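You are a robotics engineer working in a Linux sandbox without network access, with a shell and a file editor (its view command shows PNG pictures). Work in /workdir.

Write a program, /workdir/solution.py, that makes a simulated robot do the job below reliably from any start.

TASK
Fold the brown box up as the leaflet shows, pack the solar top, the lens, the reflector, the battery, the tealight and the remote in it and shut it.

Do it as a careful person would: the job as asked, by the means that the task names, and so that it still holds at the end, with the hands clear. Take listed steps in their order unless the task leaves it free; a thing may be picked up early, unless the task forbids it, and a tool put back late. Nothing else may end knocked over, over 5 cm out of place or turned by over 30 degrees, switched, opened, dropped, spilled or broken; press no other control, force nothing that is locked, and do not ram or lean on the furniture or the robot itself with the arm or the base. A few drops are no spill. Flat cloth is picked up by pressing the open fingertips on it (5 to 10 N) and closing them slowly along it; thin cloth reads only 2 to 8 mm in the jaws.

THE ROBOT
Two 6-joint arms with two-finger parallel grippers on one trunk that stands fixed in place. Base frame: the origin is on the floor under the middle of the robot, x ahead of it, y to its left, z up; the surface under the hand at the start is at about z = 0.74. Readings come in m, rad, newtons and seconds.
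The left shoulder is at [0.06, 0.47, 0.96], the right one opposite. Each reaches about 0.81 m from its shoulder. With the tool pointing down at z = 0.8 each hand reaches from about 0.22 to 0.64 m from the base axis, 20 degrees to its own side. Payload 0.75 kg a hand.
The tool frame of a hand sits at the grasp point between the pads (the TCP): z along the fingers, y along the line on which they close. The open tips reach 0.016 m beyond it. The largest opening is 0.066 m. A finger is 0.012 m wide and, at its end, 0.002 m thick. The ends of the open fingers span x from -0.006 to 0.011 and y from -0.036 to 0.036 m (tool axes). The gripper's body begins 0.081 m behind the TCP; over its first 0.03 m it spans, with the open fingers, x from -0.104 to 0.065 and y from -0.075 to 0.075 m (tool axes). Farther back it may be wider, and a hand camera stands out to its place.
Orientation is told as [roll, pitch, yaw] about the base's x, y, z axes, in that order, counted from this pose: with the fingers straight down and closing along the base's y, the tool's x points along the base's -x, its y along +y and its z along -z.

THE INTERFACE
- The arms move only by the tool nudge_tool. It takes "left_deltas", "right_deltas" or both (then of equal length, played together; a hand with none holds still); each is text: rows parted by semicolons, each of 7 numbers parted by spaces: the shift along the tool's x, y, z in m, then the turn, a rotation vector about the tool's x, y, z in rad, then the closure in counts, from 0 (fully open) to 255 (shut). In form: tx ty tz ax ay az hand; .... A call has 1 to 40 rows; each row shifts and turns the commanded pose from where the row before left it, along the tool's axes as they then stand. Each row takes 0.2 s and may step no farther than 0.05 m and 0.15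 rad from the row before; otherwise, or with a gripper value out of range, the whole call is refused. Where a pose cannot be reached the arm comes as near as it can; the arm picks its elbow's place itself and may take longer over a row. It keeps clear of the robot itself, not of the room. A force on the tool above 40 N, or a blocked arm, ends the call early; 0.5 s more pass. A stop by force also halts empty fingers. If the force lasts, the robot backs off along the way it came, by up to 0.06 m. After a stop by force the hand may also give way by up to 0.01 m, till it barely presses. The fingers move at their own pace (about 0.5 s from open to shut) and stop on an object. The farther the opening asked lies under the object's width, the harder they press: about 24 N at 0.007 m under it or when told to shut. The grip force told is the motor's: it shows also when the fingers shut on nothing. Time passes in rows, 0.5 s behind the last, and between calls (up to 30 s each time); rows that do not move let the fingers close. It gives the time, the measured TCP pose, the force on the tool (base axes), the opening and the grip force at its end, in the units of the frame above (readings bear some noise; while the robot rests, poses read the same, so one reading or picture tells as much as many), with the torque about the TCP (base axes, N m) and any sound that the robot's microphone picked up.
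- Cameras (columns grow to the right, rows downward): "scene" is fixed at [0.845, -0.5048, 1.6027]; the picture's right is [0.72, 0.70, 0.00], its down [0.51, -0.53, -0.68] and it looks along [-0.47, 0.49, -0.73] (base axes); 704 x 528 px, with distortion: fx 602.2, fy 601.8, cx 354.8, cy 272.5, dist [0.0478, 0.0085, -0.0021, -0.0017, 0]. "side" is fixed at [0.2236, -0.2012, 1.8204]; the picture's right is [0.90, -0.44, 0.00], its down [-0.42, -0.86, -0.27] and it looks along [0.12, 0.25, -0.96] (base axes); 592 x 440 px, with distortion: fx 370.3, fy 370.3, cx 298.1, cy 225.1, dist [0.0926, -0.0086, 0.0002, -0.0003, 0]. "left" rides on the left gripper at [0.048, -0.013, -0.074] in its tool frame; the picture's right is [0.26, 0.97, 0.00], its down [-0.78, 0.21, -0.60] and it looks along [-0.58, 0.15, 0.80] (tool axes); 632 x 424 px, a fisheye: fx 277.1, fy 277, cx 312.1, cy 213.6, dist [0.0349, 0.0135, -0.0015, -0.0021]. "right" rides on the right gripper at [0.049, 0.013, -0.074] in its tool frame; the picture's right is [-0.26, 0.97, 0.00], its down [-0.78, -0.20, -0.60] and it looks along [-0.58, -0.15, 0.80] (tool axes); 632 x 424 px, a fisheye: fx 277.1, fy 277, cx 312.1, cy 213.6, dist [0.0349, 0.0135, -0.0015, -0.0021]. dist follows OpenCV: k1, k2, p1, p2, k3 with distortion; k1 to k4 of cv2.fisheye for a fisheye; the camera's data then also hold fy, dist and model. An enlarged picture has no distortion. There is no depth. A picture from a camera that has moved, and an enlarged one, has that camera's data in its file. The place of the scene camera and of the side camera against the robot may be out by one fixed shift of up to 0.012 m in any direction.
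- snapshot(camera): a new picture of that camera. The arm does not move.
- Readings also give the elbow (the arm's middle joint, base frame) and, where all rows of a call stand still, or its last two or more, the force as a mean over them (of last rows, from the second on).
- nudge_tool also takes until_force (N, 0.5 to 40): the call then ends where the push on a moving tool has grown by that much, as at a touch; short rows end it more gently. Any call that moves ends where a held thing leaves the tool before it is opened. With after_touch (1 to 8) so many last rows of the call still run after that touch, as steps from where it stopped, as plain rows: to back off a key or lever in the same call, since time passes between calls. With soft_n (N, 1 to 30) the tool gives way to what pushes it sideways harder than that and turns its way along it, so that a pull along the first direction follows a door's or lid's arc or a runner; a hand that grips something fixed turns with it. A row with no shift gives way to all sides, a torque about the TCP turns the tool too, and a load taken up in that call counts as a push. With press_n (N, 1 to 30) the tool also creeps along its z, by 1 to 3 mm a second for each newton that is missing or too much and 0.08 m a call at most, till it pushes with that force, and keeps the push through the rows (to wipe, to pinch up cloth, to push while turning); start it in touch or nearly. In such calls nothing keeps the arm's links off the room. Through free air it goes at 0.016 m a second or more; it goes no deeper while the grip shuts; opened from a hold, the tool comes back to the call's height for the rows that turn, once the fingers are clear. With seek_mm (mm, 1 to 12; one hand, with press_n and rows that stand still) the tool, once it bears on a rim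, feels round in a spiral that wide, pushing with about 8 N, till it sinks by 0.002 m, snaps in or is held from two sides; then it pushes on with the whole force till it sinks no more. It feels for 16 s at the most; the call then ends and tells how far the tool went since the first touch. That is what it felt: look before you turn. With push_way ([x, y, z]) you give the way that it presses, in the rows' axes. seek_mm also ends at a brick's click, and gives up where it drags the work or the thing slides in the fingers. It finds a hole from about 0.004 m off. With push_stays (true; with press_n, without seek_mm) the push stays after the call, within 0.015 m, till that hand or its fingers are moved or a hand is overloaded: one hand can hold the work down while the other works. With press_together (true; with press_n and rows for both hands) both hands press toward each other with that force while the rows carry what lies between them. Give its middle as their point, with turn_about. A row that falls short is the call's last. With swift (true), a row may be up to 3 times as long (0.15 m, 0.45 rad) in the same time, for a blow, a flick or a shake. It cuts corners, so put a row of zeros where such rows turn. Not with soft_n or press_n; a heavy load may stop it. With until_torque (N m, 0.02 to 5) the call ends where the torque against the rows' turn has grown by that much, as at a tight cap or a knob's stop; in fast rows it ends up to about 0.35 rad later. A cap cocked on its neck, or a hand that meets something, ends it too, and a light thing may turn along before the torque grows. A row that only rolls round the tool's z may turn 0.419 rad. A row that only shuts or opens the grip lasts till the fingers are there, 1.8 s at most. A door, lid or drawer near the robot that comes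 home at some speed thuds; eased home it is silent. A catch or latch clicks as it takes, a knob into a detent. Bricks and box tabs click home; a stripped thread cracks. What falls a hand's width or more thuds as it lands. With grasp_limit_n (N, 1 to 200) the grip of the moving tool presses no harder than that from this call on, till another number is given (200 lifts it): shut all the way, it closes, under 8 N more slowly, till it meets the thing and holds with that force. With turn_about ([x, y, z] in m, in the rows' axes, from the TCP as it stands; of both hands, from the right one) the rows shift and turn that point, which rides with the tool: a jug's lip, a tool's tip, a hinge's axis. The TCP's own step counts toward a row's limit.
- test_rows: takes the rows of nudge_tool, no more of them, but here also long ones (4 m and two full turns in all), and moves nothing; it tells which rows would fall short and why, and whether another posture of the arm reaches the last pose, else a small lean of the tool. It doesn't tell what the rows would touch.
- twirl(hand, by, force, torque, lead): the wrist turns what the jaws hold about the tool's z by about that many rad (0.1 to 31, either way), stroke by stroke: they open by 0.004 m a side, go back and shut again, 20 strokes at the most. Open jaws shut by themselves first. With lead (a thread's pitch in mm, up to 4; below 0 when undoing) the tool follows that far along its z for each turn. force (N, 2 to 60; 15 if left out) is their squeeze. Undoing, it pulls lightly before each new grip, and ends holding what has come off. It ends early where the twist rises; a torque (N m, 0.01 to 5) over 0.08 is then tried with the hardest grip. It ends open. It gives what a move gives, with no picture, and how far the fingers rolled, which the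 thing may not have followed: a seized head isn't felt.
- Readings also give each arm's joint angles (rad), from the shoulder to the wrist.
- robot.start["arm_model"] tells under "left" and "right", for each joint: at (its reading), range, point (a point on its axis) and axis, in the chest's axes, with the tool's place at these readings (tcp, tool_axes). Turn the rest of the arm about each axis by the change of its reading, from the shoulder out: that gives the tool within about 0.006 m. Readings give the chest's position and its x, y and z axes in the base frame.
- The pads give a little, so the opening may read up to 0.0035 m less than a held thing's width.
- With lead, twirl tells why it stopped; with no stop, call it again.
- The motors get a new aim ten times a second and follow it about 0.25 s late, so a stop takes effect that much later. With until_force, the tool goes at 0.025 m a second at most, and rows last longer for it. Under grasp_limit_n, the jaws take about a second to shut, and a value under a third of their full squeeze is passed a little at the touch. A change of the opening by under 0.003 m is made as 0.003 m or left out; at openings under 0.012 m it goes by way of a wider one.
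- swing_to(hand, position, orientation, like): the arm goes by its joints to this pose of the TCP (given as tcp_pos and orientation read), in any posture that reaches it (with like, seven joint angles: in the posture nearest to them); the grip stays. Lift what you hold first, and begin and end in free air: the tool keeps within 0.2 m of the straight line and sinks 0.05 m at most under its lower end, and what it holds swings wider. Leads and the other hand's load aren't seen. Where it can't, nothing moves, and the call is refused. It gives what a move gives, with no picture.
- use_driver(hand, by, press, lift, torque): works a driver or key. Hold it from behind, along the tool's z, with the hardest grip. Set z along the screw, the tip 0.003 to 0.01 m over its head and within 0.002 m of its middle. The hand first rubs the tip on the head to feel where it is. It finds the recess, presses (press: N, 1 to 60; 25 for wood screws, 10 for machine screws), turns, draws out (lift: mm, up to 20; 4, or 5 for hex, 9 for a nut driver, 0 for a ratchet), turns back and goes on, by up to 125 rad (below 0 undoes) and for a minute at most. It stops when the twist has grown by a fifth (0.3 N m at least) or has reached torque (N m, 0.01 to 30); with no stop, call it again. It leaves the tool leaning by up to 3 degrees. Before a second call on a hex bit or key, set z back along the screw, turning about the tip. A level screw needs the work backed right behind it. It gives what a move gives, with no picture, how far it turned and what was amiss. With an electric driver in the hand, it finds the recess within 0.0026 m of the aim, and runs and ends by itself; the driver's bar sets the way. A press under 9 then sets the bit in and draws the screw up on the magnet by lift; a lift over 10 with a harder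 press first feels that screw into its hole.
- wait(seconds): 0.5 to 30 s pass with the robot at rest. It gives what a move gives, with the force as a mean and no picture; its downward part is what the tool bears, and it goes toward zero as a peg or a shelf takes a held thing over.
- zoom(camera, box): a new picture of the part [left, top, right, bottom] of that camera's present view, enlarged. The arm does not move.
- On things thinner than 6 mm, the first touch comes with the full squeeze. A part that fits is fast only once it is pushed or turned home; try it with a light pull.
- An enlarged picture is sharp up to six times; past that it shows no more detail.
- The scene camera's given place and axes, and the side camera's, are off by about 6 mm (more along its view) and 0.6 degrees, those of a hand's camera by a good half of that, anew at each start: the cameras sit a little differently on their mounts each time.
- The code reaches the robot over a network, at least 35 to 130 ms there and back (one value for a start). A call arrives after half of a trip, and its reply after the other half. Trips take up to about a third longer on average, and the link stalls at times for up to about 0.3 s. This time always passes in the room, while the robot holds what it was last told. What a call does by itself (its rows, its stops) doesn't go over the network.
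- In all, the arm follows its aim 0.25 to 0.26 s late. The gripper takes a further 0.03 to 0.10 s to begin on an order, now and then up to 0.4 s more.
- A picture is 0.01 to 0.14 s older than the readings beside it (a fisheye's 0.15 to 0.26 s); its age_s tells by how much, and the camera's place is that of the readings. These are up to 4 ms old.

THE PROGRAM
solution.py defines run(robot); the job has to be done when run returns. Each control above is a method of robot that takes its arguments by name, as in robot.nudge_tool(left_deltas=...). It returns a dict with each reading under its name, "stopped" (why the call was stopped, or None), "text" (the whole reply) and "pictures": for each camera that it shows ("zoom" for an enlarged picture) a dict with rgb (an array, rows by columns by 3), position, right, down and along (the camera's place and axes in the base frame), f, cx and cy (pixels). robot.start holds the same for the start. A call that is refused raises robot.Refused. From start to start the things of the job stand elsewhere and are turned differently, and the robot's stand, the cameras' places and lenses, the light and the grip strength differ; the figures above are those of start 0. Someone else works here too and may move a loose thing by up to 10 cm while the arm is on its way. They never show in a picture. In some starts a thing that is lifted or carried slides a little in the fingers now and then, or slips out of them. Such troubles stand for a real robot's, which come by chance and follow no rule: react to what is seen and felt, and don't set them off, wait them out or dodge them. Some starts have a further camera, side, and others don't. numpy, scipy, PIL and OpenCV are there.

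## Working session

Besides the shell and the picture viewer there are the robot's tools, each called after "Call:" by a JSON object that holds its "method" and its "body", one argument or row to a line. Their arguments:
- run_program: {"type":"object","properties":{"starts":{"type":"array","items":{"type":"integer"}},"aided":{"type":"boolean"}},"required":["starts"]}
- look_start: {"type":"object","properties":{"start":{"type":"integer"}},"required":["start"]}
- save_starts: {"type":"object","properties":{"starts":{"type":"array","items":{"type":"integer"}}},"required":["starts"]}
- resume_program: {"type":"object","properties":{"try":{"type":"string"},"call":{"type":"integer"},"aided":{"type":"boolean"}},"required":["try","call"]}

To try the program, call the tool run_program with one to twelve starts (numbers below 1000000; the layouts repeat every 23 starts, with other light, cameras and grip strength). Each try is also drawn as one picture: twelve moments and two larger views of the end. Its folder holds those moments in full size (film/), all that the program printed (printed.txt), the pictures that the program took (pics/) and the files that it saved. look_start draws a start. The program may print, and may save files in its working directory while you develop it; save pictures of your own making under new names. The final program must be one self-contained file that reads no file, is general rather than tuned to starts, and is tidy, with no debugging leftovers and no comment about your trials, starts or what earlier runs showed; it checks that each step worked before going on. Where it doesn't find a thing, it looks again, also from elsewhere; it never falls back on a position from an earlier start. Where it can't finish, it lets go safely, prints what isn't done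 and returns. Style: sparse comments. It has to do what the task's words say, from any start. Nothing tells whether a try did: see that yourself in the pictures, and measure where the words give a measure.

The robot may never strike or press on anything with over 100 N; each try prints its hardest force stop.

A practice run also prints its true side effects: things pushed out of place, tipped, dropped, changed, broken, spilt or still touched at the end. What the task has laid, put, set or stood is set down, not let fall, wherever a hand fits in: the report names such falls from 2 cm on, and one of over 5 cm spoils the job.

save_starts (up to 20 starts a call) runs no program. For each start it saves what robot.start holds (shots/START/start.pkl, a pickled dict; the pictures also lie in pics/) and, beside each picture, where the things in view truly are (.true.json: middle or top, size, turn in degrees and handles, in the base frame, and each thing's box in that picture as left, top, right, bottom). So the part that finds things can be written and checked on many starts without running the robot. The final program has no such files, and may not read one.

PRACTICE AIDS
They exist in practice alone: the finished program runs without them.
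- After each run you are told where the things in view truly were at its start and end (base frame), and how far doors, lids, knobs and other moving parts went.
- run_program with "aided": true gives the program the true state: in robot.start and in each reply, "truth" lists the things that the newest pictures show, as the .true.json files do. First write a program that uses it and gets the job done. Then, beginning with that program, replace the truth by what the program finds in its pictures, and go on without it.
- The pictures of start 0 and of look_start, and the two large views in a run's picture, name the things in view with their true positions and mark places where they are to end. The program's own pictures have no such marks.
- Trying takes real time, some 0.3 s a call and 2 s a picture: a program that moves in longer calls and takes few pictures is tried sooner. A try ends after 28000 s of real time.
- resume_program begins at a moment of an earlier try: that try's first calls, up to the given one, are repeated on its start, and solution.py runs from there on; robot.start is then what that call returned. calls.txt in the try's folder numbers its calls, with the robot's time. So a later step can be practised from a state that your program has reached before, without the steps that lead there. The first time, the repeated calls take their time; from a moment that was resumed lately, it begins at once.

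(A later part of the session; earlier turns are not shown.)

```bash
cd /workdir; cat dev/a_vis.py dev/a_wtrack.py
```

```text
class View:
    """A picture with its camera. T is the camera's pose: x right, y down, z along."""

    def __init__(self, picture, name, arm=None):
        self.name, self.arm, self.rgb = name, arm, picture['rgb']
        self.model, self.dist = picture.get('model'), picture.get('dist')
        self.focal = np.array([picture['f'], picture.get('fy', picture['f'])])
        self.centre = np.array([picture['cx'], picture['cy']])
        u, _, v = np.linalg.svd(np.array([picture['right'], picture['down'], picture['along']]).T)
        self.T = pose(u @ v, picture['position'])
        if arm:
            if arm.eye is None:
                arm.eye = arm.first_eye = inv(arm.reading) @ self.T
            self.q = arm.q
            self.T = arm.now @ arm.eye
        self.read_colours()

    def read_colours(self):
        """Maps of colour and light against the table's, and of card (1), table (-1) and what is too dark to tell."""
        rgb = cv2.GaussianBlur(self.rgb.astype(np.float32), (0, 0), .7) + 4
        uv = self.project(np.stack(np.meshgrid(np.arange(.25, .6, .01), np.arange(-.55, .5, .01), TABLE), -1).reshape(-1, 3))
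        seen = rgb[tuple(uv[self.inside(uv)].astype(int).T[::-1])]
        seen = np.vstack([seen, rgb[::40, ::40].reshape(-1, 3)])
        seen = seen[seen.mean(1) > .6 * np.percentile(seen.mean(1), 85)]
        hue = np.log(seen[:, 0] / seen[:, 2])
        self.colour = rgb / np.median(seen[hue < np.percentile(hue, 10) + .08], 0)
        self.light, self.brown = self.colour.mean(2), self.colour[..., 0] - self.colour[..., 2]
        card = np.clip((np.log(self.colour[..., 0] / self.colour[..., 2]) - .25) / .12, -1, 1)
        self.dark = ((self.light < .5) & (self.brown < .08)).astype(np.float32)
        self.card = card * (1 - self.dark)

    def project(self, points, T=None):
        p = apply(inv(self.T if T is None else T), points)
        xy, z = p[..., :2], p[..., 2:]
        if self.model == 'fisheye':
            r = np.linalg.norm(xy, axis=-1, keepdims=True) + 1e-12
            a = np.arctan2(r, z)
            xy = xy / r * a * np.polyval([*self.dist[::-1], 1], a * a)
        else:
            xy = xy / np.maximum(z, 1e-3)
            if self.model:
                k1, k2, p1, p2, k3 = self.dist
                x, y = xy[..., 0], xy[..., 1]
                r = x * x + y * y
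                g = 1 + r * (k1 + r * (k2 + r * k3))
                xy = np.stack([x * g + 2 * p1 * x * y + p2 * (r + 2 * x * x), y * g + p1 * (r + 2 * y * y) + 2 * p2 * x * y], -1)
        return xy * self.focal + self.centre

    def inside(self, uv, margin=4):
        return np.all((uv > margin) & (uv < np.array(self.rgb.shape[1::-1]) - 1 - margin), -1)


def sample(image, uv):
    return map_coordinates(image, [uv[..., 1], uv[..., 0]], order=1, mode='nearest')


HALF_OUTLINE = [(0, .2135), (.039, .2135), (.040, .2165), (.071, .2165), (.073, .2135), (.0945, .2135), (.098, .1615), (.1045, .161),
                (.140, .161), (.150, .141), (.150, .104), (.1515, .103), (.1515, -.103), (.150, -.104), (.150, -.141), (.140, -.161),
                (.1045, -.161), (.098, -.164), (.106, -.1665), (.113, -.1715), (.122, -.182), (.131, -.195), (.139, -.210), (.139, -.337),
                (.098, -.353), (.097, -.3605), (.091, -.3605), (.080, -.403), (0, -.403)]


def outline(step=.006):
    """Points on the flat blank's upper rim, and the outward direction at each."""
    corners = np.array(HALF_OUTLINE + [(-x, y) for x, y in HALF_OUTLINE[-2:0:-1]])
    points, normals = [], []
    for a, b in zip(corners, np.roll(corners, -1, 0)):
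        length = np.linalg.norm(b - a)
        if length > .009:
            count = int(length / step)
            for t in (np.arange(count) + .5) / count:
                points.append([*(a + t * (b - a)), CARD])
                normals.append(unit([a[1] - b[1], b[0] - a[0], 0]))
    return np.array(points), np.array(normals)


def sight_blank(view, T, spans=(30, 25, 20, 12, 6, 3, 3)):
    """The camera's pose against the flat blank, from the guess T, with its information matrix and the count of rim points that fit."""
    rgb = view.rgb.astype(np.float32)
    brown, grey = cv2.GaussianBlur(rgb[..., 0] - rgb[..., 2], (0, 0), .7), rgb.mean(2)
    rim, outward = outline()
    for span in spans:
        uv = view.project(rim, T)
        along = view.project(rim + 1e-4 * np.cross(Z, outward), T) - uv
        normal = along[:, ::-1] * [1, -1] / np.linalg.norm(along, axis=1)[:, None]
        normal *= np.sign((normal * (view.project(rim + 1e-4 * outward, T) - uv)).sum(1))[:, None]
        s = np.arange(-span - 4, span + 4.01, .5)
        line = uv[:, None] + s[None, :, None] * normal[:, None]
        b, g = sample(brown, line), sample(grey, line)
        drop = (b[:, 6:-10] - b[:, 10:-6]) * (g[:, 16:] > .6 * g[:, :-16])
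        i, k = np.arange(len(uv)), np.clip(drop.argmax(1), 1, drop.shape[1] - 2)
        before, peak, after = drop[i, k - 1], drop[i, k], drop[i, k + 1]
        found = s[8 + k] + .5 * np.clip(.5 * (before - after) / np.minimum(before - 2 * peak + after, -1e-6), -1, 1)
        ok = (peak > 12) & view.inside(uv)
        target = (uv + found[:, None] * normal)[ok]

        def misses(T):
            return ((view.project(rim[ok], T) - target) * normal[ok]).sum(1)

        for _ in range(5):
            r = misses(T)
            J = np.array([(misses(T @ from_vector(e * 1e-5)) - r) / 1e-5 for e in np.eye(6)]).T
            weighted = J.T / (1 + (r / max(span / 6, .5)) ** 2)
            T = T @ from_vector(-np.linalg.solve(weighted @ J + np.diag([10] * 3 + [.3] * 3) * span ** 2, weighted @ r))
    return T, weighted @ J, int((abs(r) < 1).sum())


def whitener(information):
    spread = inv(information + np.eye(6)) + np.diag([.0004 ** 2] * 3 + [.002 ** 2] * 3)
    return np.linalg.cholesky(inv(spread)).T


def calibrate(arms, sightings, B, guess):
    """Fits the blank's place and each arm's joint offsets, mount and camera mount to (arm, joints, camera pose, whitener) sightings."""
    spread = np.r_[[.035] * 6, [.008] * 3, [.005] * 3, [.003] * 3, [.006] * 3]

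    def place(x):
        return B @ shift(.03 * x[:2], 0) @ turn(Z, 4 * x[2])

    def misses(x):
        for arm, v in zip(arms, x[3:].reshape(2, -1) * spread):
            arm.offsets = v[:6]
            arm.mount = shift(arm.shoulder) @ from_vector(v[6:12]) @ shift(-arm.shoulder)
            arm.eye = arm.first_eye @ from_vector(v[12:])
        blank = place(x)
        return np.concatenate([W @ to_vector(inv(blank @ T) @ arm.true(q) @ arm.eye) for arm, q, T, W in sightings] + [x])

    x = least_squares(misses, guess, loss='soft_l1', f_scale=2, ftol=1e-4).x
    return x, place(x), np.sqrt(np.mean(misses(x)[:-len(x)] ** 2))


ENDS = {-1: 'near', 1: 'far'}


class Panel:
    """A flat part of the box. Its corners and its crease (a point on it and the way out from it) are told on the flat blank."""

    def __init__(self, parent, crease, out, corners):
        self.parent, self.pivot, self.axis = parent, np.array([*crease, CARD / 2]), np.cross(out, Z)
        a = np.array([[x, y, CARD / 2] for x, y in corners])
        b = np.roll(a, -1, 0)
        lengths = np.linalg.norm(b - a, axis=1)
        self.outward = np.cross(b - a, Z) / lengths[:, None] * np.sign(np.cross(a, b)[:, 2].sum())
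        self.bounds = (self.outward * a).sum(1)
        marks = [(i, (k + .5) / n) for i, n in enumerate((lengths / .007).astype(int)) for k in range(n)]
        self.rim = np.array([a[i] + t * (b[i] - a[i]) for i, t in marks])
        self.rim_outward = self.outward[[i for i, _ in marks]]


def box_panels():
    def strip(x0, y0, x1, y1):
        return [(x0, y0), (x1, y1), (-x1, y1), (-x0, y0)]

    panels = {'base': Panel(None, (0, 0), X, strip(.1015, -.1065, .1015, .1065)),
              'front wall': Panel('base', (0, .1065), Y, strip(.101, .1065, .101, .1575)),
              'wall top': Panel('front wall', (0, .1575), Y, strip(.098, .1575, .098, .1645)),
              'inner wall': Panel('wall top', (0, .1645), Y, strip(.098, .1645, .0945, .2135)),
              'back wall': Panel('base', (0, -.1065), -Y, strip(.101, -.1065, .101, -.158)),
              'lid': Panel('back wall', (0, -.158), -Y, strip(.097, -.158, .097, -.3605)),
              'flap': Panel('lid', (0, -.3605), -Y, strip(.091, -.3605, .08, -.403))}
    side = [(.1015, -.103), (.1515, -.103), (.1515, .103), (.1015, .103)]
    ear = [(.1045, .103), (.15, .103), (.15, .141), (.14, .161), (.1045, .161)]
    wing = [(.098, -.164), (.113, -.1715), (.122, -.182), (.139, -.21), (.139, -.337), (.098, -.353)]
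    for sx, end in ENDS.items():
        panels[f'{end} side'] = Panel('base', (sx * .1015, 0), sx * X, np.multiply(side, [sx, 1]))
        panels[f'{end} wing'] = Panel('lid', (sx * .098, 0), sx * X, np.multiply(wing, [sx, 1]))
        for sy, wall in (1, 'front'), (-1, 'back'):
            panels[f'{end} {wall} ear'] = Panel(f'{end} side', (0, sy * .103), sy * Y, np.multiply(ear, [sx, sy]))
    return panels


PANELS = box_panels()
FLAT = {name: 0 for name in PANELS if name != 'base'}
FRONT = 'front wall', 'wall top', 'inner wall'
CUT_FLAT, CUT_UP = .3, .7


def lineage(name):
    return [name, *lineage(PANELS[name].parent)] if name else []


def panel_poses(B, angles):
    poses = {None: B}
    for name, panel in PANELS.items():
        poses[name] = poses[panel.parent] @ turn(panel.axis, angles.get(name, 0), panel.pivot)
    return [poses[name] for name in PANELS]


def first_hit(poses, eye, points, owners):
    """For rays from the eye to points: the share of the way at which each meets a panel other than its owner, and which."""
    shares = np.full((len(poses), len(points)), np.inf)
    for i, (T, panel) in enumerate(zip(poses, PANELS.values())):
        start, ways = (eye - T[:3, 3]) @ T[:3, :3], (points - eye) @ T[:3, :3]
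        share = (CARD / 2 - start[2]) / ways[:, 2]
        hit = np.all((start + share[:, None] * ways) @ panel.outward.T < panel.bounds + .0005, 1) & (owners != i)
        shares[i, hit] = share[hit]
    return shares.min(0), shares.argmin(0)


def contour(view, poses, hidden=()):
    """The box's edges in view: points, the way out across each, its panel, and whether the table lies behind it."""
    eye, parts = view.T[:3, 3], []
    for i, (T, (name, panel)) in enumerate(zip(poses, PANELS.items())):
        if not set(hidden) & set(lineage(name)):
            rim, outward, up = apply(T, panel.rim), panel.rim_outward @ T[:3, :3].T, T[:3, 2]
            up = up * np.sign((eye - T[:3, 3]) @ up)
            across = np.cross(np.cross(up, outward), rim - eye)
            across *= np.sign((across * outward).sum(1))[:, None] / np.linalg.norm(across, axis=1)[:, None]
            cut = (across @ up < 0)[:, None] * (CUT_FLAT if up[2] > .7 else CUT_UP)
            parts.append((rim + CARD * (.5 - cut) * up, across, np.full(len(rim), i)))
    points, across, owners = map(np.concatenate, zip(*parts))
    seen = first_hit(poses, eye, points, owners)[0] > .985
    share, behind = first_hit(poses, eye, points + .004 * across, owners)
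    normals = np.array([T[:3, 2] for T in poses])
    free = np.isinf(share)
    distinct = (share > 1.03) & (abs((normals[owners] * normals[behind]).sum(1)) < .85)
    keep = seen & (free | distinct) & view.inside(view.project(points), 8)
    return points[keep], across[keep], owners[keep], free[keep]


def find_edges(view, points, across, free, span):
    """How far out from each point the nearest fitting edge lies, its strength up to 1, and whether a finger hides the place."""
    s = np.arange(-span - .002, span + .00201, .0005)
    uv = view.project(points)
    line = uv[:, None] + s[None, :, None] * (view.project(points + .001 * across) - uv)[:, None] / .001
    brown, light, card = sample(view.brown, line), sample(view.light, line), sample(view.card, line)
    inner, outer = np.s_[:, 2:-6], np.s_[:, 6:-2]
    drop = (brown[inner] - brown[outer]) / .2 * np.clip(-2 * card[:, 8:], 0, 1)
    step = abs(light[inner] - light[outer]) / (light[inner] + light[outer]) / .15 * np.clip(2 * card[:, 8:], 0, 1)
    strength = np.where(free[:, None], drop, step) * np.clip(2 * card[:, :-8], 0, 1)
    s = s[4:-4]
    weights = strength ** 2 * (abs(s - s[(strength * (1 - .5 * (s / span) ** 2)).argmax(1)][:, None]) < .0016) * (strength > 0) + 1e-9
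    blind = (sample(view.dark, line).max(1) > .5)
    return weights @ s / weights.sum(1), np.minimum(strength.max(1), 1), blind


def agreement(views, B, angles, hidden):
    """How well the pictures show the edges that the box would have."""
    poses, total = panel_poses(B, angles), 0
    for view in views:
        points, across, _, free = contour(view, poses, hidden)
        _, strength, blind = find_edges(view, points, across, free, .002)
        astray = sample(view.card, view.project(points - .004 * across)) < -.5
        total += ((strength - .35 - astray) * ~blind).sum()
    return total


def search_box(views, B, angles, hidden, reach, turns, step=.015):
    """The place near B at which card lies inside the box's outline and table outside it."""
    shifts = np.arange(-reach, reach + 1e-6, step)
    shifts = np.stack(np.meshgrid(shifts, shifts, [0]), -1).reshape(-1, 1, 3)
    scores = np.zeros((len(turns), len(shifts)))
    for view in views:
        points, across, _, free = contour(view, panel_poses(B, angles), hidden)
        points, across = points[free][::2], across[free][::2]
        card = cv2.GaussianBlur(view.card, (0, 0), 2)
        for i, degrees in enumerate(turns):
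            for side in -1, 1:
                uv = view.project(apply(turn(Z, degrees, B[:3, 3]), points + side * .8 * step * across) + shifts)
                scores[i] -= side * (sample(card, uv) * view.inside(uv)).sum(1)
    i, k = np.unravel_index(scores.argmax(), scores.shape)
    return shift(shifts[k, 0]) @ turn(Z, turns[i], B[:3, 3]) @ B


def fit_box(views, B, angles, hidden=(), spans=(.016, .012, .008, .005, .003, .003)):
    """Refines the box's place, its creases' angles and the cameras' poses. Also gives the share of its outline that was found."""
    names, angles = list(PANELS), dict(angles)
    moved_by = np.array([[crease in lineage(name) for crease in names[1:]] for name in names])
    spread = np.r_[.05, .05, .3, [.001 if name in FRONT[1:] else .05 for name in names[1:]], np.tile([.0012] * 3 + [.004] * 3, len(views))]
    total, first = np.zeros(len(spread)), [view.T for view in views]
    for span in spans:
        poses, rows, misses, weights, found = panel_poses(B, angles), [], [], [], []
        for k, view in enumerate(views):
            points, across, owners, free = contour(view, poses, hidden)
            miss, strength, blind = find_edges(view, points, across, free, span)

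            def turning(axis, about):
                return (np.cross(axis, points - about) * across).sum(1)

            creases = [turning(T[:3, :3] @ panel.axis, apply(T, panel.pivot)) for T, panel in zip(poses, PANELS.values())][1:]
            cameras = np.zeros((len(points), 6 * len(views)))
            cameras[:, 6 * k:6 * k + 6] = -np.c_[across, np.cross(points - view.T[:3, 3], across)]
            rows.append(np.c_[across[:, :2], turning(Z, B[:3, 3]), np.transpose(creases) * moved_by[owners], cameras])
            misses.append(miss)
            weights.append(np.where(strength > .3, strength, 0) * np.where(free, 1, .4))
            found.append(((strength > .3) & (abs(miss) < .002))[free & ~blind])
        J, miss, weight, step = np.vstack(rows), np.concatenate(misses), np.concatenate(weights), 0 * total
        noise = max(span / 4, .001)
        for _ in range(4):
            weighted = J.T * weight / (noise ** 2 + (miss - J @ step) ** 2)
            step = np.linalg.solve(weighted @ J + np.diag(spread ** -2), weighted @ miss - total / spread ** 2)
        total += step
        B = shift(*step[:2], 0) @ turn(Z, np.degrees(step[2]), B[:3, 3]) @ B
        angles = {name: angles[name] + np.degrees(change) for name, change in zip(names[1:], step[3:])}
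        for view, T, error in zip(views, first, total[len(names) + 2:].reshape(-1, 6)):
            view.T = shift(T[:3, 3]) @ from_vector(error) @ pose(T[:3, :3])
    found = np.concatenate(found)
    return B, angles, found.sum() / max(len(found), 60)


def shapes(crease):
    """The ways in which a crease, and those that go with it, may stand."""
    if crease == 'front wall':
        ways = [(a, 0, 0) for a in range(0, 40, 3)] + [(a, b, b * .6) for a in range(20, 70, 8) for b in range(15, 90, 15)] + [(90, 88, 92)]
        return [dict(zip(FRONT, way)) for way in ways]
    if crease == 'back wall':
        return [{crease: a, 'lid': b} for a in (0, 5, 10, 20, 30, 40, 50, 60, 70, 80, 88) for b in range(-10, 93, 6) if b < a + 15]
    return [{crease: a} for a in range(-45 * ('ear' in crease), 130, 4)]


def track(views, B, angles, moved, doubtful=()):
    """Finds the box near B by the panels that have kept their angles, then the angles of the creases that have moved or may have."""
    B = search_box(views, B, angles, moved, .12, range(-30, 31, 5))
    B, angles, _ = fit_box(views, B, angles, moved)
    creases, guesses = [*moved, *doubtful], [angles]
    for i, crease in enumerate(creases):
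        options = [{**guess, **shape} for guess in guesses for shape in [{}] + shapes(crease)]
        options.sort(key=lambda option: -agreement(views, B, option, moved[i + 1:]))
        rivals = [option for option in options if abs(option[creases[0]] - options[0][creases[0]]) > 30]
        guesses = options[:1] + rivals[:i + 1 < len(moved)]
    return fit_box(views, B, guesses[0], spans=(.005, .004, .003, .003))
```

```bash
cd /workdir; cat dev/a_xitems.py dev/a_ypack.py; cat dev/x40.py dev/x43.py dev/mk.sh dev/final.sh dev/errs.py
```

```text
class Item:
    """A thing to pack: its size, its place in the box, and how its side and the patches on its top look.

    A look is (light, red against blue, green against both) as logarithms, counted from the table's.
    A patch is (place along the item, length, width, look); things as long as wide are round.
    """

    def __init__(self, size, slot, side, top, *patches):
        self.length, self.width, self.height = size
        self.slot, self.side, self.patches = slot, side, [(0, *size[:2], top), *patches]
        self.opening = min(self.width + .015, OPEN)

    def fills(self, gap):
        return abs(gap - self.width + .002) < .006

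    @staticmethod
    def covers(xy, along, length, width):
        x, y = abs(xy[..., 0] - along), abs(xy[..., 1])
        return np.hypot(x, y) < length / 2 if length == width else (x < length / 2) & (y < width / 2)

    def render(self, eye, pixel, ground):
        """Its picture in the plane of its top as seen from the eye (told from its foot), and a mask that takes in some ground."""
        s = np.arange(-int(.056 / pixel), int(.056 / pixel) + 1) * pixel
        xy = np.stack(np.meshgrid(s, s), -1)
        image, mask = np.full((len(s), len(s), 3), ground, np.float32), np.zeros((len(s), len(s)), np.float32)
        for z in np.linspace(0, self.height, 6):
            level = eye[:2] + (xy - eye[:2]) * (eye[2] - z) / (eye[2] - self.height)
            image[self.covers(level, 0, self.length, self.width)] = self.side
            mask[self.covers(level, 0, self.length + .011, self.width + .011)] = 1
        for *shape, look in self.patches:
            image[self.covers(xy, *shape)] = look
        return cv2.GaussianBlur(image * LOOK_WEIGHTS, (0, 0), .0007 / pixel), mask / mask.sum()


LOOK_WEIGHTS, CARD_LOOK = np.float32([1, 3, 3]), (-.25, .45, .04)
ITEMS = {'solar top': Item((.052, .052, .019), (.04, -.062), (-1.5, 0, 0), (-.85, 0, 0), (0, .035, .035, (-.8, -.28, -.13))),
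         'lens': Item((.051, .051, .019), (-.04, -.062), (-.25, 1.5, .33), (-.1, 1.5, .33)),
         'reflector': Item((.044, .044, .024), (.04, -.006), (-1.2, 0, 0), (-.8, 0, 0), (0, .0405, .0405, (.35, .04, 0))),
         'battery': Item((.052, .034, .016), (-.04, -.002), (-.55, -.05, .55), (-.3, -.08, .55), (0, .041, .023, (.45, .05, 0))),
         'tealight': Item((.038, .038, .017), (-.04, .052), (.05, .25, .04), (.45, .19, .03), (0, .006, .006, (.1, .6, .14))),
         'remote': Item((.058, .034, .015), (.04, .053), (0, .04, 0), (.5, .04, 0), (-.016, .01, .01, (-.1, .9, -.4)),
                        (0, .01, .01, (-.3, 0, 0)), (.016, .01, .01, (-.3, -.1, .45)))}


def match_item(view, item, near, reach, pixel=.001, ground=(0, 0, 0)):
    """The best likeness (up to 1) of the item within reach of a place, and its frame there."""
    looks = np.float32(np.log(view.colour) @ [[1 / 3, 1, -.5], [1 / 3, 0, 1], [1 / 3, -1, -.5]]) * LOOK_WEIGHTS
    count = int(reach / pixel) + int(.056 / pixel)
    s = np.arange(-count, count + 1) * pixel
    plane = np.stack(np.meshgrid(s, s, item.height), -1)[:, :, 0]

    def mean(image, weights):
        return cv2.matchTemplate(np.ascontiguousarray(image), weights, cv2.TM_CCORR)

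    def match(degrees):
        P = near @ turn(Z, degrees)
        seen = cv2.remap(looks, np.float32(view.project(apply(P, plane))), None, cv2.INTER_LINEAR, borderValue=(-3, 0, 0))
        image, mask = item.render(apply(inv(P), view.T[:3, 3]), pixel, ground)
        level, levels = np.tensordot(mask, image, 2), np.dstack([mean(seen[..., k], mask) for k in range(3)])
        image, off = np.float32(image - level), levels - level
        off[..., 0] = np.minimum(off[..., 0] + .8, 0)
        spread = mean((seen ** 2).sum(2), mask) - (levels ** 2).sum(2) + np.tensordot(mask, image ** 2, 2).sum()
        _, best, _, place = cv2.minMaxLoc(2 * mean(seen, image * mask[..., None]) / (spread + (off ** 2).sum(2)))
        return best, degrees, P @ shift(np.subtract(place, int(reach / pixel)) * pixel, 0)

    found = max(map(match, range(0, 360, 20) if item.length > item.width else [0]))
    if item.length > item.width:
        found = max([found, *(match(found[1] + degrees) for degrees in (-8, -4, 4, 8))])
    return found[0], found[2]


def hand_points(gap):
    """Points on the outside of the fingers, the rail and the cameras, in the tool's frame."""
    fingers = [(x, side * (gap / 2 + y), .016 - .065 * t) for t in np.linspace(0, 1, 8) for side in (-1, 1)
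               for x in (.001 - .028 * t, .006, .011 + .018 * t) for y in (.008 * t, .002 + .025 * t)]
    return np.vstack([fingers, HAND_BODY])


def clearance(points, obstacles):
    """The least distance of the points from (frame, length, width, height) blocks, which are round where as long as wide."""
    least = 1
    for P, length, width, height in obstacles:
        x, y, z = apply(inv(P), points).T
        aside = np.hypot(x, y) - length / 2 if length == width else np.maximum(abs(x) - length / 2, abs(y) - width / 2)
        least = min(least, np.maximum(aside, z - height).min())
    return least


def tray_walls(B):
    return [(B @ shift(x, y, 0), length, width, .054) for x, y, length, width in
            ((.1015, 0, .006, .213), (-.1015, 0, .006, .213), (0, .103, .203, .01), (0, -.103, .203, .006))]


def plan_grasp(arm, item, P, Q, obstacles):
    """The poses that take the item at P and set it down at Q (frames under the item, x along it)."""
    points, found = hand_points(item.opening), []
    for lean in 15, 5, 22, 30, 38:
        held = tool_at(rot(Y, lean) @ rot(Z, 180) @ DOWN, [0, 0, .0075])
        for spin in range(0, 360, 180 if item.length > item.width else 15):
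            take, put = P @ turn(Z, spin) @ held, Q @ held
            joints = [arm.solve(shift(0, 0, z) @ T) for T in (take, put) for z in (-.01, .08)]
            if all(q is not None and q[1] < 1.1 for q in joints):
                x, _, z = (apply(take, points) - P[:3, 3]).T
                tight = sum(max(.006 - clearance(apply(T, points), obstacles), 0) for T in (take, put))
                overhang = max((x - .5 * z).max() - .02, 0) * (P[0, 3] > .5)
                twist = np.abs(joints[0] - joints[2])[3:].max() + np.abs(joints[0] - arm.aim)[3:].max()
                found.append((abs(lean - 15) + 6 * twist + 3000 * tight + 1000 * overhang, take, put))
    if not found:
        raise Trouble('a thing lies out of reach')
    return min(found, key=lambda grasp: grasp[0])[1:]


def hover_over(rig, arm, take, gap):
    T = take @ shift(0, 0, -.03)
    way = to_vector(inv(arm.goal) @ T)
    if np.linalg.norm(way[:3]) > .02 or np.linalg.norm(way[3:]) > .2:
        if arm.goal[2, 3] < TABLE + .09:
            rig.move({arm: [shift(0, 0, .05) @ arm.goal]})
        rig.travel({arm: (shift(0, 0, .06) @ T, OPEN)})
    rig.move({arm: [(T, gap)]}, step=.02)
    rig.settle([arm], .002)


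def grasp(rig, arm, item, take):
    """Goes down and shuts the fingers. True where the item is between them."""
    rig.move({arm: [(take @ shift(0, 0, -.025), item.opening), take]}, step=.01)
    if (arm.now - take)[2, 3] < .008:
        rig.settle([arm], .002, 2)
        rig.move({arm: [(take, 0), take, take]})
        if item.fills(arm.opening):
            return True
    rig.move({arm: [(take, item.opening), take, shift(0, 0, .08) @ take]}, step=.02)
    return False


def bring(rig, arm, take, put, B):
    """Carries what the hand holds low over the table, and higher only over the tray."""
    way = [shift(0, 0, .04) @ take]
    before, after = (apply(inv(B), T[:3, 3])[1] for T in (take, put))
    if before > .19:
        way.append(shift(0, 0, .04) @ take @ from_vector(to_vector(inv(take) @ put) * (before - .175) / (before - after)))
    rig.move({arm: way + [shift(0, 0, .034) @ way[-1], shift(0, 0, .072) @ put]}, step=.02)


def set_down(rig, arm, item, put):
    """Lowers what the hand holds and lets it go. True where it was still there."""
    rig.move({arm: [shift(0, 0, .03) @ put]}, step=.015)
    rig.settle([arm], .002)
    rig.move({arm: [put, arm.pushing(put, -2 * Z)]}, step=.008)
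    held = item.fills(arm.opening)
    rig.move({arm: [(put, item.width + .007), put, put, shift(0, 0, .08) @ put]}, step=.015)
    return held
def run(robot):
    def f():
        job=Job(Spy(robot))
        job.find_blank(); job.fold_sides(); job.fold_ears(); job.fold_front(); job.pack(); job.fold_lid(); job.shut()
    guarded(f)
def run(robot):
    def f():
        if robot.start['clock']<1100:
            job=loadjob(robot,'061_start24/c379'); rig=job.rig
            for a in rig.arms: a.astray=False
            Job.bring_box=lambda *a: None
            tag(job,'x',0); roll_front(rig,job.B,[52,60,36]); job.survey(['front wall']); seat_front(rig,job.B); job.survey(['front wall'])
        else:
            job=loadjob(robot,'061_start26/c630'); rig=job.rig
            for a in rig.arms: a.astray=False
            Job.bring_box=lambda *a: None
            job.fold_lid(); job.shut(); job.stand_clear()
    guarded(f)
#!/bin/bash
cd /workdir/dev; cat a_*.py b_*.py x_dev.py "$@" > ../solution.py; python3 -c "import ast;ast.parse(open('../solution.py').read())"
#!/bin/bash
cd /workdir/dev; cat 0_head.py a_*.py b_*.py | grep -v 'note(' > ../solution.py; python3 -m pyflakes ../solution.py 2>/dev/null; python3 -c "import ast;ast.parse(open('../solution.py').read())"; wc -l ../solution.py
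"""errs.py RUN : prints retries and survey lines whose estimate differs from fresh truth"""
import sys,glob,pickle,re
exec(open('/workdir/dev/logs.py').read())
for d in sorted(glob.glob(f'/workdir/runs/{sys.argv[1]}_start*')):
    r=d.split('/')[-1]; L=getlog(r); out=[]; qs=[]
    for i,e in enumerate(L):
        if 'angles' not in e: continue
        for n,t in e['truth'].items():
            if 'now' in t and n.startswith('brown box') and n in e['fresh']:
                k=partname(n)
                if k in FRONT[1:] or 'ear' in k and e['angles']['front wall']>80: continue
                if abs(e['angles'][k]-t['now'])>8: out.append(f"[{i}]{k}:{e['angles'][k]:.0f}/{t['now']:.0f}")
    o=open(d+'/out.txt').read(); v=open(d+'/verbose.txt').read()
    retr=[f'{m[0]}#{m[1]}' for m in re.findall(r'## (.*) ([1-9]) call',v) if 'moving' not in m[0]]
    print(r[4:],open(d+'/printed.txt').read().strip().split('\n')[-1][:70],'minq',min(map(int,re.findall(r' q(\d+)',o))),'stops',v.count('passed its limit')//1,'blocked',v.count('out of reach'),*retr,'|',*out)
```

```bash
cd /workdir; cat dev/x_dev.py; ls runs | tail -12; for s in 48 50 51 66; do echo == $s; tail -12 runs/070_start$s/verbose.txt | cut -c1-260; done
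```

```text
import pickle, os
np.set_printoptions(linewidth=200, suppress=True, precision=1)
class Spy:
    def __init__(s, robot, n=0): s.r=robot; s.n=n; s.start=robot.start; s.Refused=robot.Refused; s.truth={}; s.note(robot.start)
    def note(s, r):
        for t in r.get('truth',[]) or []: s.truth[t['name']]=t
        s.fresh={t['name'] for t in r.get('truth',[]) or []}; s.last=r
    def __getattr__(s, k):
        def f(**kw):
            r=getattr(s.r,k)(**kw); s.n+=1; s.note(r); return r
        return f
def short(n): return n[10:].replace('right','N').replace('left','F').replace(' ','').replace('front','f').replace('back','b')
def ang(g): return ' '.join(f"{short(n)}={t['now']:.1f}" for n,t in g.robot.truth.items() if 'now' in t and abs(t['now'])>.5 and n in g.robot.fresh)
def truebox(g):
    t=g.robot.truth['brown box']; return pose(rot(Z,t['yaw']+180),[*t['centre'][:2],.74])
def tell(g,tag,*arms):
    B=inv(truebox(g)); t=g.robot.truth['brown box']; s=tag
    for a in arms:
        s+=f" {a.name[0]} tip {1000*apply(B,a.tip())} off {1000*(a.tip()-apply(a.goal,fingertip()))} F {np.round(g.robot.last[a.name+'_ft_force'])} gap {1000*a.opening:.0f}"
    print(s,'|',ang(g),'| box',t['centre'],t['yaw'],t['tilt'])
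def save(g,name):
    r=g.robot; g.robot=None; pickle.dump((g,r.n),open(name+'.pkl','wb')); g.robot=r; print('saved',name,'call',r.n)
class U(pickle.Unpickler):
    def find_class(s,m,n): return globals()[n] if n in globals() and isinstance(globals()[n],type) else super().find_class(m,n)
def load(robot,path):
    d,n=pickle.load(open('/workdir/runs/'+path+'.pkl','rb'))
    def mk(o):
        if isinstance(o,dict) and '__cls' in o:
            if id(o) not in seen:
                x=seen[id(o)]=object.__new__(globals()[o['__cls']]); x.__dict__.update({k:mk(v) for k,v in o.items() if k!='__cls'})
            return seen[id(o)]
        if isinstance(o,(list,tuple)): return type(o)(mk(v) for v in o)
        if isinstance(o,dict): return {k:mk(v) for k,v in o.items()}
        return o
    seen={}; g=mk(d); g.robot=Spy(robot,n); return g
def save(g,name):
    seen={}
    def un(o):
        if isinstance(o,Spy): return None
        if type(o).__name__ in globals() and isinstance(o,globals()[type(o).__name__]) and hasattr(o,'__dict__'):
            if id(o) not in seen:
                x=seen[id(o)]={'__cls':type(o).__name__}; x.update({k:un(v) for k,v in o.__dict__.items()})
            return seen[id(o)]
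        if isinstance(o,(list,tuple)): return type(o)(un(v) for v in o)
        if isinstance(o,dict): return {k:un(v) for k,v in o.items()}
        return o
    pickle.dump((un(g),g.robot.n),open(name+'.pkl','wb')); print('saved',name,'call',g.robot.n)
def aided_calibration(g):
    B=truebox(g)
    g.swing(g.right,pose(DOWN,[.3,-.45,1.0]))
    for arm,sg in ((g.left,1),(g.right,-1)):
        S=[]
        for yaw,lean,side,p in ((60,25,0,(.36,.1,.9)),(90,45,0,(.40,.02,.84)),(0,30,10,(.3,.05,.88)),(-30,20,-10,(.3,0,.92)),(120,35,20,(.5,.1,.87)),(160,30,10,(.5,.12,.92)),(90,10,-15,(.4,.12,.85)),(45,10,20,(.38,.08,.86))):
            R=rot(X,-sg*lean)@rot(Y,-side)@rot(Z,-sg*yaw)@DOWN
            T=pose(R,np.array(p)*[1,sg,1]+[0,-.1*(sg<0),0])
            if S: g.move({arm:[T]})
            else: g.swing(arm,T)
            v=g.look(arm.name); C,H,n=sight_blank(v,inv(B)@v.T)
            e=to_vector(inv(v.T)@B@C)
            if n>40: S.append((v.q,B@C,whitener(H))); r=calibrate(arm,S)
            print(arm.name,n,1000*e,round((r**2).sum()))
        g.move({arm:[pose(DOWN,[.3,sg*.4,1.0])]})
        print(1000*arm.offsets,1000*to_vector(inv(arm.first_eye)@arm.eye))
def state(g): b=g.robot.truth['brown box']; return f"{ang(g)} box {b['centre'][:2]} {b['yaw']}"+(f" tilt {b['tilt']}" if b['tilt'] else '')
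ARMLOG=[]
_read=Arm.read
def _logread(s,r):
    _read(s,r)
    if hasattr(s,'sent'): ARMLOG.append((s.name,s.sent,s.q,s.reading,r[s.name+'_ft_force'],r[s.name+'_ft_torque'],s.way))
Arm.read=_logread
def savelog(): pickle.dump(ARMLOG,open('armlog.pkl','wb'))
import re
def note(g,text,only=''):
    b=g.robot.truth['brown box']
    print(text,*[w for w in ang(g).split() if re.search(only,w) and abs(float(w.split('=')[1]))>1],b['centre'][:2],b['yaw'],*(['tilt',b['tilt']] if b['tilt'] else []))
SEEN=set()
_call=Rig.call
def _hear(g,c,**k):
    r=_call(g,c,**k)
    for l in r.get('text','').split('\n'):
        if re.search('sound|click|thud|heard',l,re.I): print('HEARD',l[:150])
        elif l.strip() and not re.match(r'(left|right)_|clock|chest',l):
            key=re.sub(r'[-\d.]+','#',l)
            if key not in SEEN or re.search('short|clear|near',l): SEEN.add(key); print('TEXT',g.robot.n,c,l[:260])
    return r
Rig.call=_hear
def trueitem(g,n):
    t=g.robot.truth[n]; return pose(rot(Z,t['yaw']),[*t['centre'][:2],.74])
def where(g,*names):
    B=inv(truebox(g)); print(*[f"{n} {1000*apply(B,g.robot.truth['brown box '+n]['centre'])} {g.robot.truth['brown box '+n]['now']}" for n in names if 'brown box '+n in g.robot.fresh])

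PARTS={'right':'near','left':'far','lid wing':'wing','lid flap':'flap'}
def partname(n):
    n=n[10:]
    for a,b in PARTS.items(): n=n.replace(a,b)
    return n
HINGES=[f'{e} {p}' for e in ('near','far') for p in ('side','front ear','back ear','wing')]+['front wall','wall top','inner wall','back wall','lid','flap']
LOG=[]; TAG=['']; LOUD=[]
def record(g,views,what):
    LOG.append(dict(tag=TAG[0],what=what,n=g.robot.n,truth=dict(g.robot.truth),fresh=set(g.robot.fresh),
        views=[dict(name=v.name,png=cv2.imencode('.png',v.rgb)[1],T=v.T,q=v.q,tool=v.arm.now,gap=v.arm.opening,focal=v.focal,centre=v.centre,dist=v.dist,model=v.model) for v in views]))
def glance(g,arm,what): record(g,[g.look(arm.name)],what)
def aided_survey(job,views):
    g=job.rig; record(g,views,'survey'); job.B=truebox(g); old=dict(job.angles)
    for n,t in g.robot.truth.items():
        if 'now' in t and n.startswith('brown box'): job.angles[partname(n)]=t['now']
    b=g.robot.truth['brown box']
    print('  ->',*[f'{n}={a:.0f}' for n,a in job.angles.items() if abs(a-old[n])>2],b['centre'][:2],round((b['yaw']+360)%360-180),file=OUT)
import sys,io
OUT=io.StringIO()
def tag(job,what,attempt):
    TAG[0]=what; print('##',what,attempt,'call',job.rig.robot.n); print(what,attempt or '',end='',file=OUT); save(job,f'c{job.rig.robot.n}',job.rig)
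def save(o,name,g=None):
    seen={}; g=g or o
    def un(o):
        if isinstance(o,Spy): return None
        if type(o).__name__ in globals() and isinstance(o,globals()[type(o).__name__]) and hasattr(o,'__dict__') and not isinstance(o,np.ndarray):
            if id(o) not in seen:
                x=seen[id(o)]={'__cls':type(o).__name__}; x.update({k:un(v) for k,v in o.__dict__.items()})
            return seen[id(o)]
        if isinstance(o,(list,tuple)): return type(o)(un(v) for v in o)
        if isinstance(o,dict): return {k:un(v) for k,v in o.items()}
        return o
    pickle.dump((un(o),g.robot.n),open(name+'.pkl','wb'))
def loadjob(robot,path):
    job=load(robot,path); job.rig.robot=job.robot; del job.robot
    for a in job.rig.arms: a.__dict__.setdefault('braced',None)
    return job
_note=Spy.note
def _jump(s,r):
    for t in r.get('truth',[]) or []:
        o=s.truth.get(t['name'])
        if o and t['name'] in getattr(s,'fresh',()) and (t['name'] in ITEMS or t['name']=='brown box'):
            d=np.linalg.norm(np.subtract(o['centre'],t['centre'])[:2]); near=min(np.linalg.norm(np.subtract(r.get(h+'_tcp_pos',[0,0,0]),t['centre'])) for h in ('left','right'))
            if d>.015 and not re.search('moving|placing',TAG[0]) and (near>.05): print('JUMP',t['name'],s.n,o['centre'],t['centre'],round(near,3),file=OUT)
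    _note(s,r)
Spy.note=_jump
def finish(short=True):
    pickle.dump(LOG,open('log.pkl','wb')); open('out.txt','w').write(OUT.getvalue())
import builtins
VERBOSE=io.StringIO()
def print(*a,file=None,**k):
    builtins.print(*a,file=VERBOSE,**k)
    if file is not None: builtins.print(*a,file=file,**k)
def guarded(f):
    import traceback
    try: f(); end='DONE'
    except Exception as e: print(traceback.format_exc()); end=f'FAILED {TAG[0]}: {e!r}'
    finish(); open('verbose.txt','w').write(VERBOSE.getvalue()); builtins.print(end)

def report(job,views,B,angles,q):
    g=job.rig; record(g,views,'survey'); LOG[-1].update(B=B,angles=angles,B0=job.B,angles0=dict(job.angles))
    v=to_vector(inv(truebox(g))@B); T=job.__dict__.setdefault('truth',dict(FLAT)); old=dict(T); out=[]
    for n,t in g.robot.truth.items():
        if 'now' in t and n.startswith('brown box') and n in g.robot.fresh:
            k=partname(n); T[k]=t['now']
    for k in FLAT:
        if abs(T[k]-old[k])>4 or abs(angles[k]-job.angles[k])>5: out.append(f"{short('brown box '+k.replace('near','right').replace('far','left'))}={angles[k]:.0f}/{T[k]:.0f}")
    print(f' q{100*q:.0f} [{1000*v[0]:.0f} {1000*v[1]:.0f} {np.degrees(v[5]):.1f}]',*out,f'@{B[0,3]:.3f},{B[1,3]:.3f},{np.degrees(to_vector(B)[5]):.0f}',file=OUT)
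def report_item(job,name):
    g=job.rig; t=g.robot.truth[name]; p=1000*(apply(inv(truebox(g)),t['centre'])-[*ITEMS[name].slot,0])
    print(f"({p[0]:.0f} {p[1]:.0f} {p[2]:.0f}{' tilt %s'%t['tilt'] if t['tilt'] else ''}{'' if name in job.packed else ' LOST'}) ",end='',file=OUT)
def felt(arm,point):
    q=arm.q; J=np.array([apply(arm.true(q+e*1e-5),point)-apply(arm.true(q),point) for e in np.eye(6)])/1e-5
    W=np.array([1,1,1,1,1,.3])/np.array([.4,3,1.7,.25,.3,.06])
    return np.linalg.lstsq(J*W[:,None],JOINT_STIFFNESS*(arm.aim-q)*W,rcond=None)[0]
066_start26
067_start24
068_start24
069_start24
070_start46
070_start48
070_start50
070_start51
070_start52
070_start53
070_start63
070_start66
== 48
    try: f(); end='DONE'
         ~^^
  File "solution.py", line 1715, in f
    job.find_blank(); job.fold_sides(); job.fold_ears(); job.fold_front(); job.pack(); job.fold_lid(); job.shut()
                                                                                       ~~~~~~~~~~~~^^
  File "solution.py", line 1496, in fold_lid
    self.until(f'creasing the {wing}', lambda: angles[wing] > 10, lambda: raise_wing(rig, self.B, sx), [wing])
    ~~~~~~~~~~^^^^^^^^^^^^^^^^^^^^^^^^^^^^^^^^^^^^^^^^^^^^^^^^^^^^^^^^^^^^^^^^^^^^^^^^^^^^^^^^^^^^^^^^^^^^^^^^
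  File "solution.py", line 1344, in until
    raise Trouble(what + ' did not work')
<run_path>.Trouble: creasing the far wing did not work

== 50
    try: f(); end='DONE'
         ~^^
  File "solution.py", line 1715, in f
    job.find_blank(); job.fold_sides(); job.fold_ears(); job.fold_front(); job.pack(); job.fold_lid(); job.shut()
                                                                                       ~~~~~~~~~~~~^^
  File "solution.py", line 1496, in fold_lid
    self.until(f'creasing the {wing}', lambda: angles[wing] > 10, lambda: raise_wing(rig, self.B, sx), [wing])
    ~~~~~~~~~~^^^^^^^^^^^^^^^^^^^^^^^^^^^^^^^^^^^^^^^^^^^^^^^^^^^^^^^^^^^^^^^^^^^^^^^^^^^^^^^^^^^^^^^^^^^^^^^^
  File "solution.py", line 1344, in until
    raise Trouble(what + ' did not work')
<run_path>.Trouble: creasing the far wing did not work

== 51
    try: f(); end='DONE'
         ~^^
  File "solution.py", line 1715, in f
    job.find_blank(); job.fold_sides(); job.fold_ears(); job.fold_front(); job.pack(); job.fold_lid(); job.shut()
                                                                                       ~~~~~~~~~~~~^^
  File "solution.py", line 1496, in fold_lid
    self.until(f'creasing the {wing}', lambda: angles[wing] > 10, lambda: raise_wing(rig, self.B, sx), [wing])
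    ~~~~~~~~~~^^^^^^^^^^^^^^^^^^^^^^^^^^^^^^^^^^^^^^^^^^^^^^^^^^^^^^^^^^^^^^^^^^^^^^^^^^^^^^^^^^^^^^^^^^^^^^^^
  File "solution.py", line 1344, in until
    raise Trouble(what + ' did not work')
<run_path>.Trouble: creasing the far wing did not work

== 66
    try: f(); end='DONE'
         ~^^
  File "solution.py", line 1715, in f
    job.find_blank(); job.fold_sides(); job.fold_ears(); job.fold_front(); job.pack(); job.fold_lid(); job.shut()
                                                                                       ~~~~~~~~~~~~^^
  File "solution.py", line 1496, in fold_lid
    self.until(f'creasing the {wing}', lambda: angles[wing] > 10, lambda: raise_wing(rig, self.B, sx), [wing])
    ~~~~~~~~~~^^^^^^^^^^^^^^^^^^^^^^^^^^^^^^^^^^^^^^^^^^^^^^^^^^^^^^^^^^^^^^^^^^^^^^^^^^^^^^^^^^^^^^^^^^^^^^^^
  File "solution.py", line 1344, in until
    raise Trouble(what + ' did not work')
<run_path>.Trouble: creasing the far wing did not work
```

```bash
cd /workdir; for s in 48 66 63; do echo == $s; grep -n -A28 '## creasing the far wing 0' runs/070_start$s/verbose.txt | cut -c1-230; done; grep -n 'creasing the far wing 0' runs/070_start5[01]/verbose.txt
```

```text
== 48
197:## creasing the far wing 0 call 532
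198-creasing the far wing  tilted fwall=89.5 innerwall=94.6 walltop=85.9 [0.399, 0.186] 179.0 tilt 12
199-TEXT 540 nudge_tool stops so far: 1, the hardest at 40 N
200-TEXT 540 nudge_tool stopped in row 4 (right hand): the force on the tool passed its limit at 40 N (the readings are from after the stop); the commanded pose is now the measured one
201-stopped: stopped in row 4 (right hand): the force on the tool passed its limit at 40 N (the readings are from after the stop); the commanded pose is now the measured one
202- lowered fwall=90.3 innerwall=94.5 walltop=86.1 [0.403, 0.182] 180.0
203-resync left [-0.  0. -0. -0.  0. -0.]
204- w 22 e [-9.6 18.  15.8] [0.404, 0.18] -180.0
205- w 34 e [-9.6  7.2 -1.6] [0.404, 0.179] -180.0
206- w 45 e [-8.9  5.1 -3. ] [0.404, 0.179] -180.0
207- w 45 e [-0.   2.3  1.5] [0.404, 0.179] -180.0
208-resync right [ 0. -0.  0. -0. -0.  0.]
209- q95 [-2 2 0.0] @0.401,0.184,0
210-## creasing the far wing 1 call 561
211-creasing the far wing 1 tilted fwall=89.5 innerwall=96.0 walltop=84.5 [0.403, 0.185] 180.0 tilt 12
212-stopped: stopped in row 4 (right hand): the force on the tool passed its limit at 40 N (the readings are from after the stop); the commanded pose is now the measured one
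213- lowered fwall=90.3 innerwall=95.8 walltop=84.7 [0.404, 0.182] -180.0
214-resync left [-0.  0. -0.  0.  0. -0.]
215- w 22 e [-6.9 17.7 16.5] [0.405, 0.181] -180.0
216- w 34 e [-11.4   8.4  -3.3] [0.407, 0.179] -180.0
217- w 45 e [-9.6  4.9 -1.8] [0.407, 0.179] -180.0
218- w 45 e [1.9 0.5 3. ] [0.407, 0.178] -180.0
219-resync right [ 0. -0.  0. -0. -0.  0.]
220- q95 [-1 1 0.3] @0.405,0.181,0
221-## creasing the far wing 2 call 590
222-creasing the far wing 2 tilted fwall=89.6 innerwall=97.2 walltop=83.3 [0.406, 0.183] 180.0 tilt 12
223-stopped: stopped in row 4 (right hand): the force on the tool passed its limit at 40 N (the readings are from after the stop); the commanded pose is now the measured one
224- lowered fwall=90.3 innerwall=96.9 walltop=83.6 [0.409, 0.181] -180.0
225-resync left [-0.  0. -0.  0.  0. -0.]
== 66
185:## creasing the far wing 0 call 492
186-creasing the far wing  tilted innerwall=94.0 fwall=89.5 walltop=86.6 [0.397, 0.185] 179.0 tilt 12
187-TEXT 499 nudge_tool stops so far: 1, the hardest at 40 N
188-TEXT 499 nudge_tool stopped in row 4 (right hand): the force on the tool passed its limit at 40 N (the readings are from after the stop); the commanded pose is now the measured one
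189-stopped: stopped in row 4 (right hand): the force on the tool passed its limit at 40 N (the readings are from after the stop); the commanded pose is now the measured one
190- lowered innerwall=93.9 fwall=90.4 walltop=86.7 [0.399, 0.182] 179.0
191-resync left [-0.  0.  0. -0. -0.  0.]
192- w 22 e [-7.2 21.  16.6] [0.4, 0.179] 179.0
193- w 34 e [-7.2  8.9  0.6] [0.401, 0.178] 180.0
194- w 45 e [-8.9  5.6 -2.2] [0.401, 0.178] 180.0
195- w 45 e [1.3 0.8 0.2] [0.401, 0.177] 180.0
196-resync right [ 0.  0.  0. -0. -0.  0.]
197- q94 [3 3 0.4] @0.403,0.183,-1
198-## creasing the far wing 1 call 519
199-creasing the far wing 1 tilted innerwall=95.5 fwall=89.5 walltop=85.0 [0.4, 0.184] 179.0 tilt 12
200-stopped: stopped in row 4 (right hand): the force on the tool passed its limit at 40 N (the readings are from after the stop); the commanded pose is now the measured one
201- lowered innerwall=95.5 fwall=90.3 walltop=85.0 [0.403, 0.182] 180.0
202-resync left [-0.  0. -0.  0.  0. -0.]
203- w 22 e [-6.8 19.3 16.2] [0.404, 0.179] 180.0
204- w 34 e [-9.5  7.2 -0.4] [0.405, 0.177] 180.0
205- w 45 e [-8.   6.  -2.4] [0.406, 0.176] 180.0
206- w 45 e [-0.4  2.5  2.2] [0.406, 0.176] 180.0
207-resync right [ 0. -0.  0. -0. -0.  0.]
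208- q94 [4 2 -0.3] @0.408,0.182,-0
209-## creasing the far wing 2 call 547
210-creasing the far wing 2 tilted innerwall=96.7 fwall=89.6 walltop=83.8 [0.404, 0.183] 179.0 tilt 12
211-stopped: stopped in row 4 (right hand): the force on the tool passed its limit at 40 N (the readings are from after the stop); the commanded pose is now the measured one
212- lowered innerwall=96.5 fwall=90.3 walltop=84.1 [0.406, 0.181] 180.0
213-resync left [-0.  0. -0. -0. -0. -0.]
== 63
188:## creasing the far wing 0 call 530
189-creasing the far wing  tilted fwall=89.5 walltop=85.9 innerwall=94.7 [0.403, 0.186] 179.0 tilt 11
190-TEXT 541 nudge_tool stops so far: 1, the hardest at 40 N
191-TEXT 541 nudge_tool stopped in row 4 (right hand): the force on the tool passed its limit at 40 N (the readings are from after the stop); the commanded pose is now the measured one
192-stopped: stopped in row 4 (right hand): the force on the tool passed its limit at 40 N (the readings are from after the stop); the commanded pose is now the measured one
193- lowered fwall=90.3 walltop=85.9 innerwall=94.6 [0.405, 0.183] 179.0
194-resync left [-0.  0.  0. -0.  0.  0.]
195- w 22 e [-10.7  20.6  16.1] [0.407, 0.18] 179.0
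196- w 34 e [-8.2  7.1  1.1] [0.408, 0.179] 179.0
197- w 45 e [-6.7  3.7 -1.6] [0.408, 0.178] 179.0
198- w 45 e [0.1 1.9 3. ] [0.408, 0.178] 179.0
199-resync right [ 0. -0.  0. -0. -0.  0.]
200- q96 [-5 1 0.1] @0.402,0.182,-1
201-## creasing the far wing 1 call 564
202-creasing the far wing 1 tilted fwall=89.5 walltop=84.9 innerwall=95.6 [0.407, 0.183] 179.0 tilt 11
203- lowered fwall=90.0 walltop=84.8 innerwall=95.7 lid=2.7 [0.409, 0.18] 179.0 tilt 1
204- w 22 e [-3.1  2.8  2.9] Flidwing=34.6 [0.405, 0.187] 179.0
205- w 34 e [-2.2  1.7 -2.1] Flidwing=38.7 [0.405, 0.186] 179.0
206- w 45 e [-2.2  0.4 -1. ] Flidwing=50.3 [0.406, 0.186] 179.0
207- w 45 e [-2.8  0.5 -0.6] Flidwing=51.8 [0.406, 0.186] 179.0
208- q96 [-5 1 0.0] Fwing=29/0 @0.400,0.190,-1
209-## folding the far wing in 0 call 594
210-folding the far wing in  a 30.983429415502535 e -3.2 2.9 b 1.9 -1.7 Nside=90.4 Flidwing=41.2 [0.405, 0.188] 179.0
211- a 40.983429415502535 e -3.2 2.9 b 3.5 -3.8 Nside=90.4 Flidwing=49.6 [0.405, 0.188] 179.0
212- a 50.983429415502535 e -0.3 0.5 b 3.0 -4.6 Nside=90.4 Flidwing=52.1 [0.405, 0.188] 179.0
213- a 60.983429415502535 e 0.4 -1.9 b 1.9 -4.0 Nside=90.4 Flidwing=58.4 [0.405, 0.188] 179.0
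214- a 70.98342941550254 e 0.3 -1.0 b 1.0 -3.6 Nside=90.4 Flidwing=68.6 [0.405, 0.188] 179.0
215- a 80.98342941550254 e 0.7 1.1 b -0.1 -4.4 Nside=90.4 Flidwing=81.5 [0.405, 0.188] 179.0
216- a 90.98342941550254 e 0.2 1.2 b -1.0 -5.0 Nside=90.4 Flidwing=89.1 [0.405, 0.188] 179.0
runs/070_start50/verbose.txt:197:## creasing the far wing 0 call 535
runs/070_start51/verbose.txt:201:## creasing the far wing 0 call 533
```

```bash
cd /workdir; sed -n 533,548p runs/070_start48/calls.txt | cut -c1-420; ls runs/070_start48 | grep -v '^c[0-9]'
```

```text
533 1154.9 s nudge_tool
534 1156.8 s nudge_tool
535 1161.8 s nudge_tool
536 1163.5 s nudge_tool
537 1164.3 s nudge_tool
538 1165.8 s nudge_tool
539 1167.9 s nudge_tool
540 1169.2 s nudge_tool
541 1171.2 s nudge_tool
542 1173.3 s nudge_tool
543 1181.3 s nudge_tool
544 1182.2 s swing_to
545 1183.7 s nudge_tool
546 1184.5 s nudge_tool
547 1185.4 s nudge_tool
548 1189.7 s nudge_tool
calls.txt
film
film.png
log.pkl
out.txt
pics
printed.txt
solution.py
verbose.txt
```

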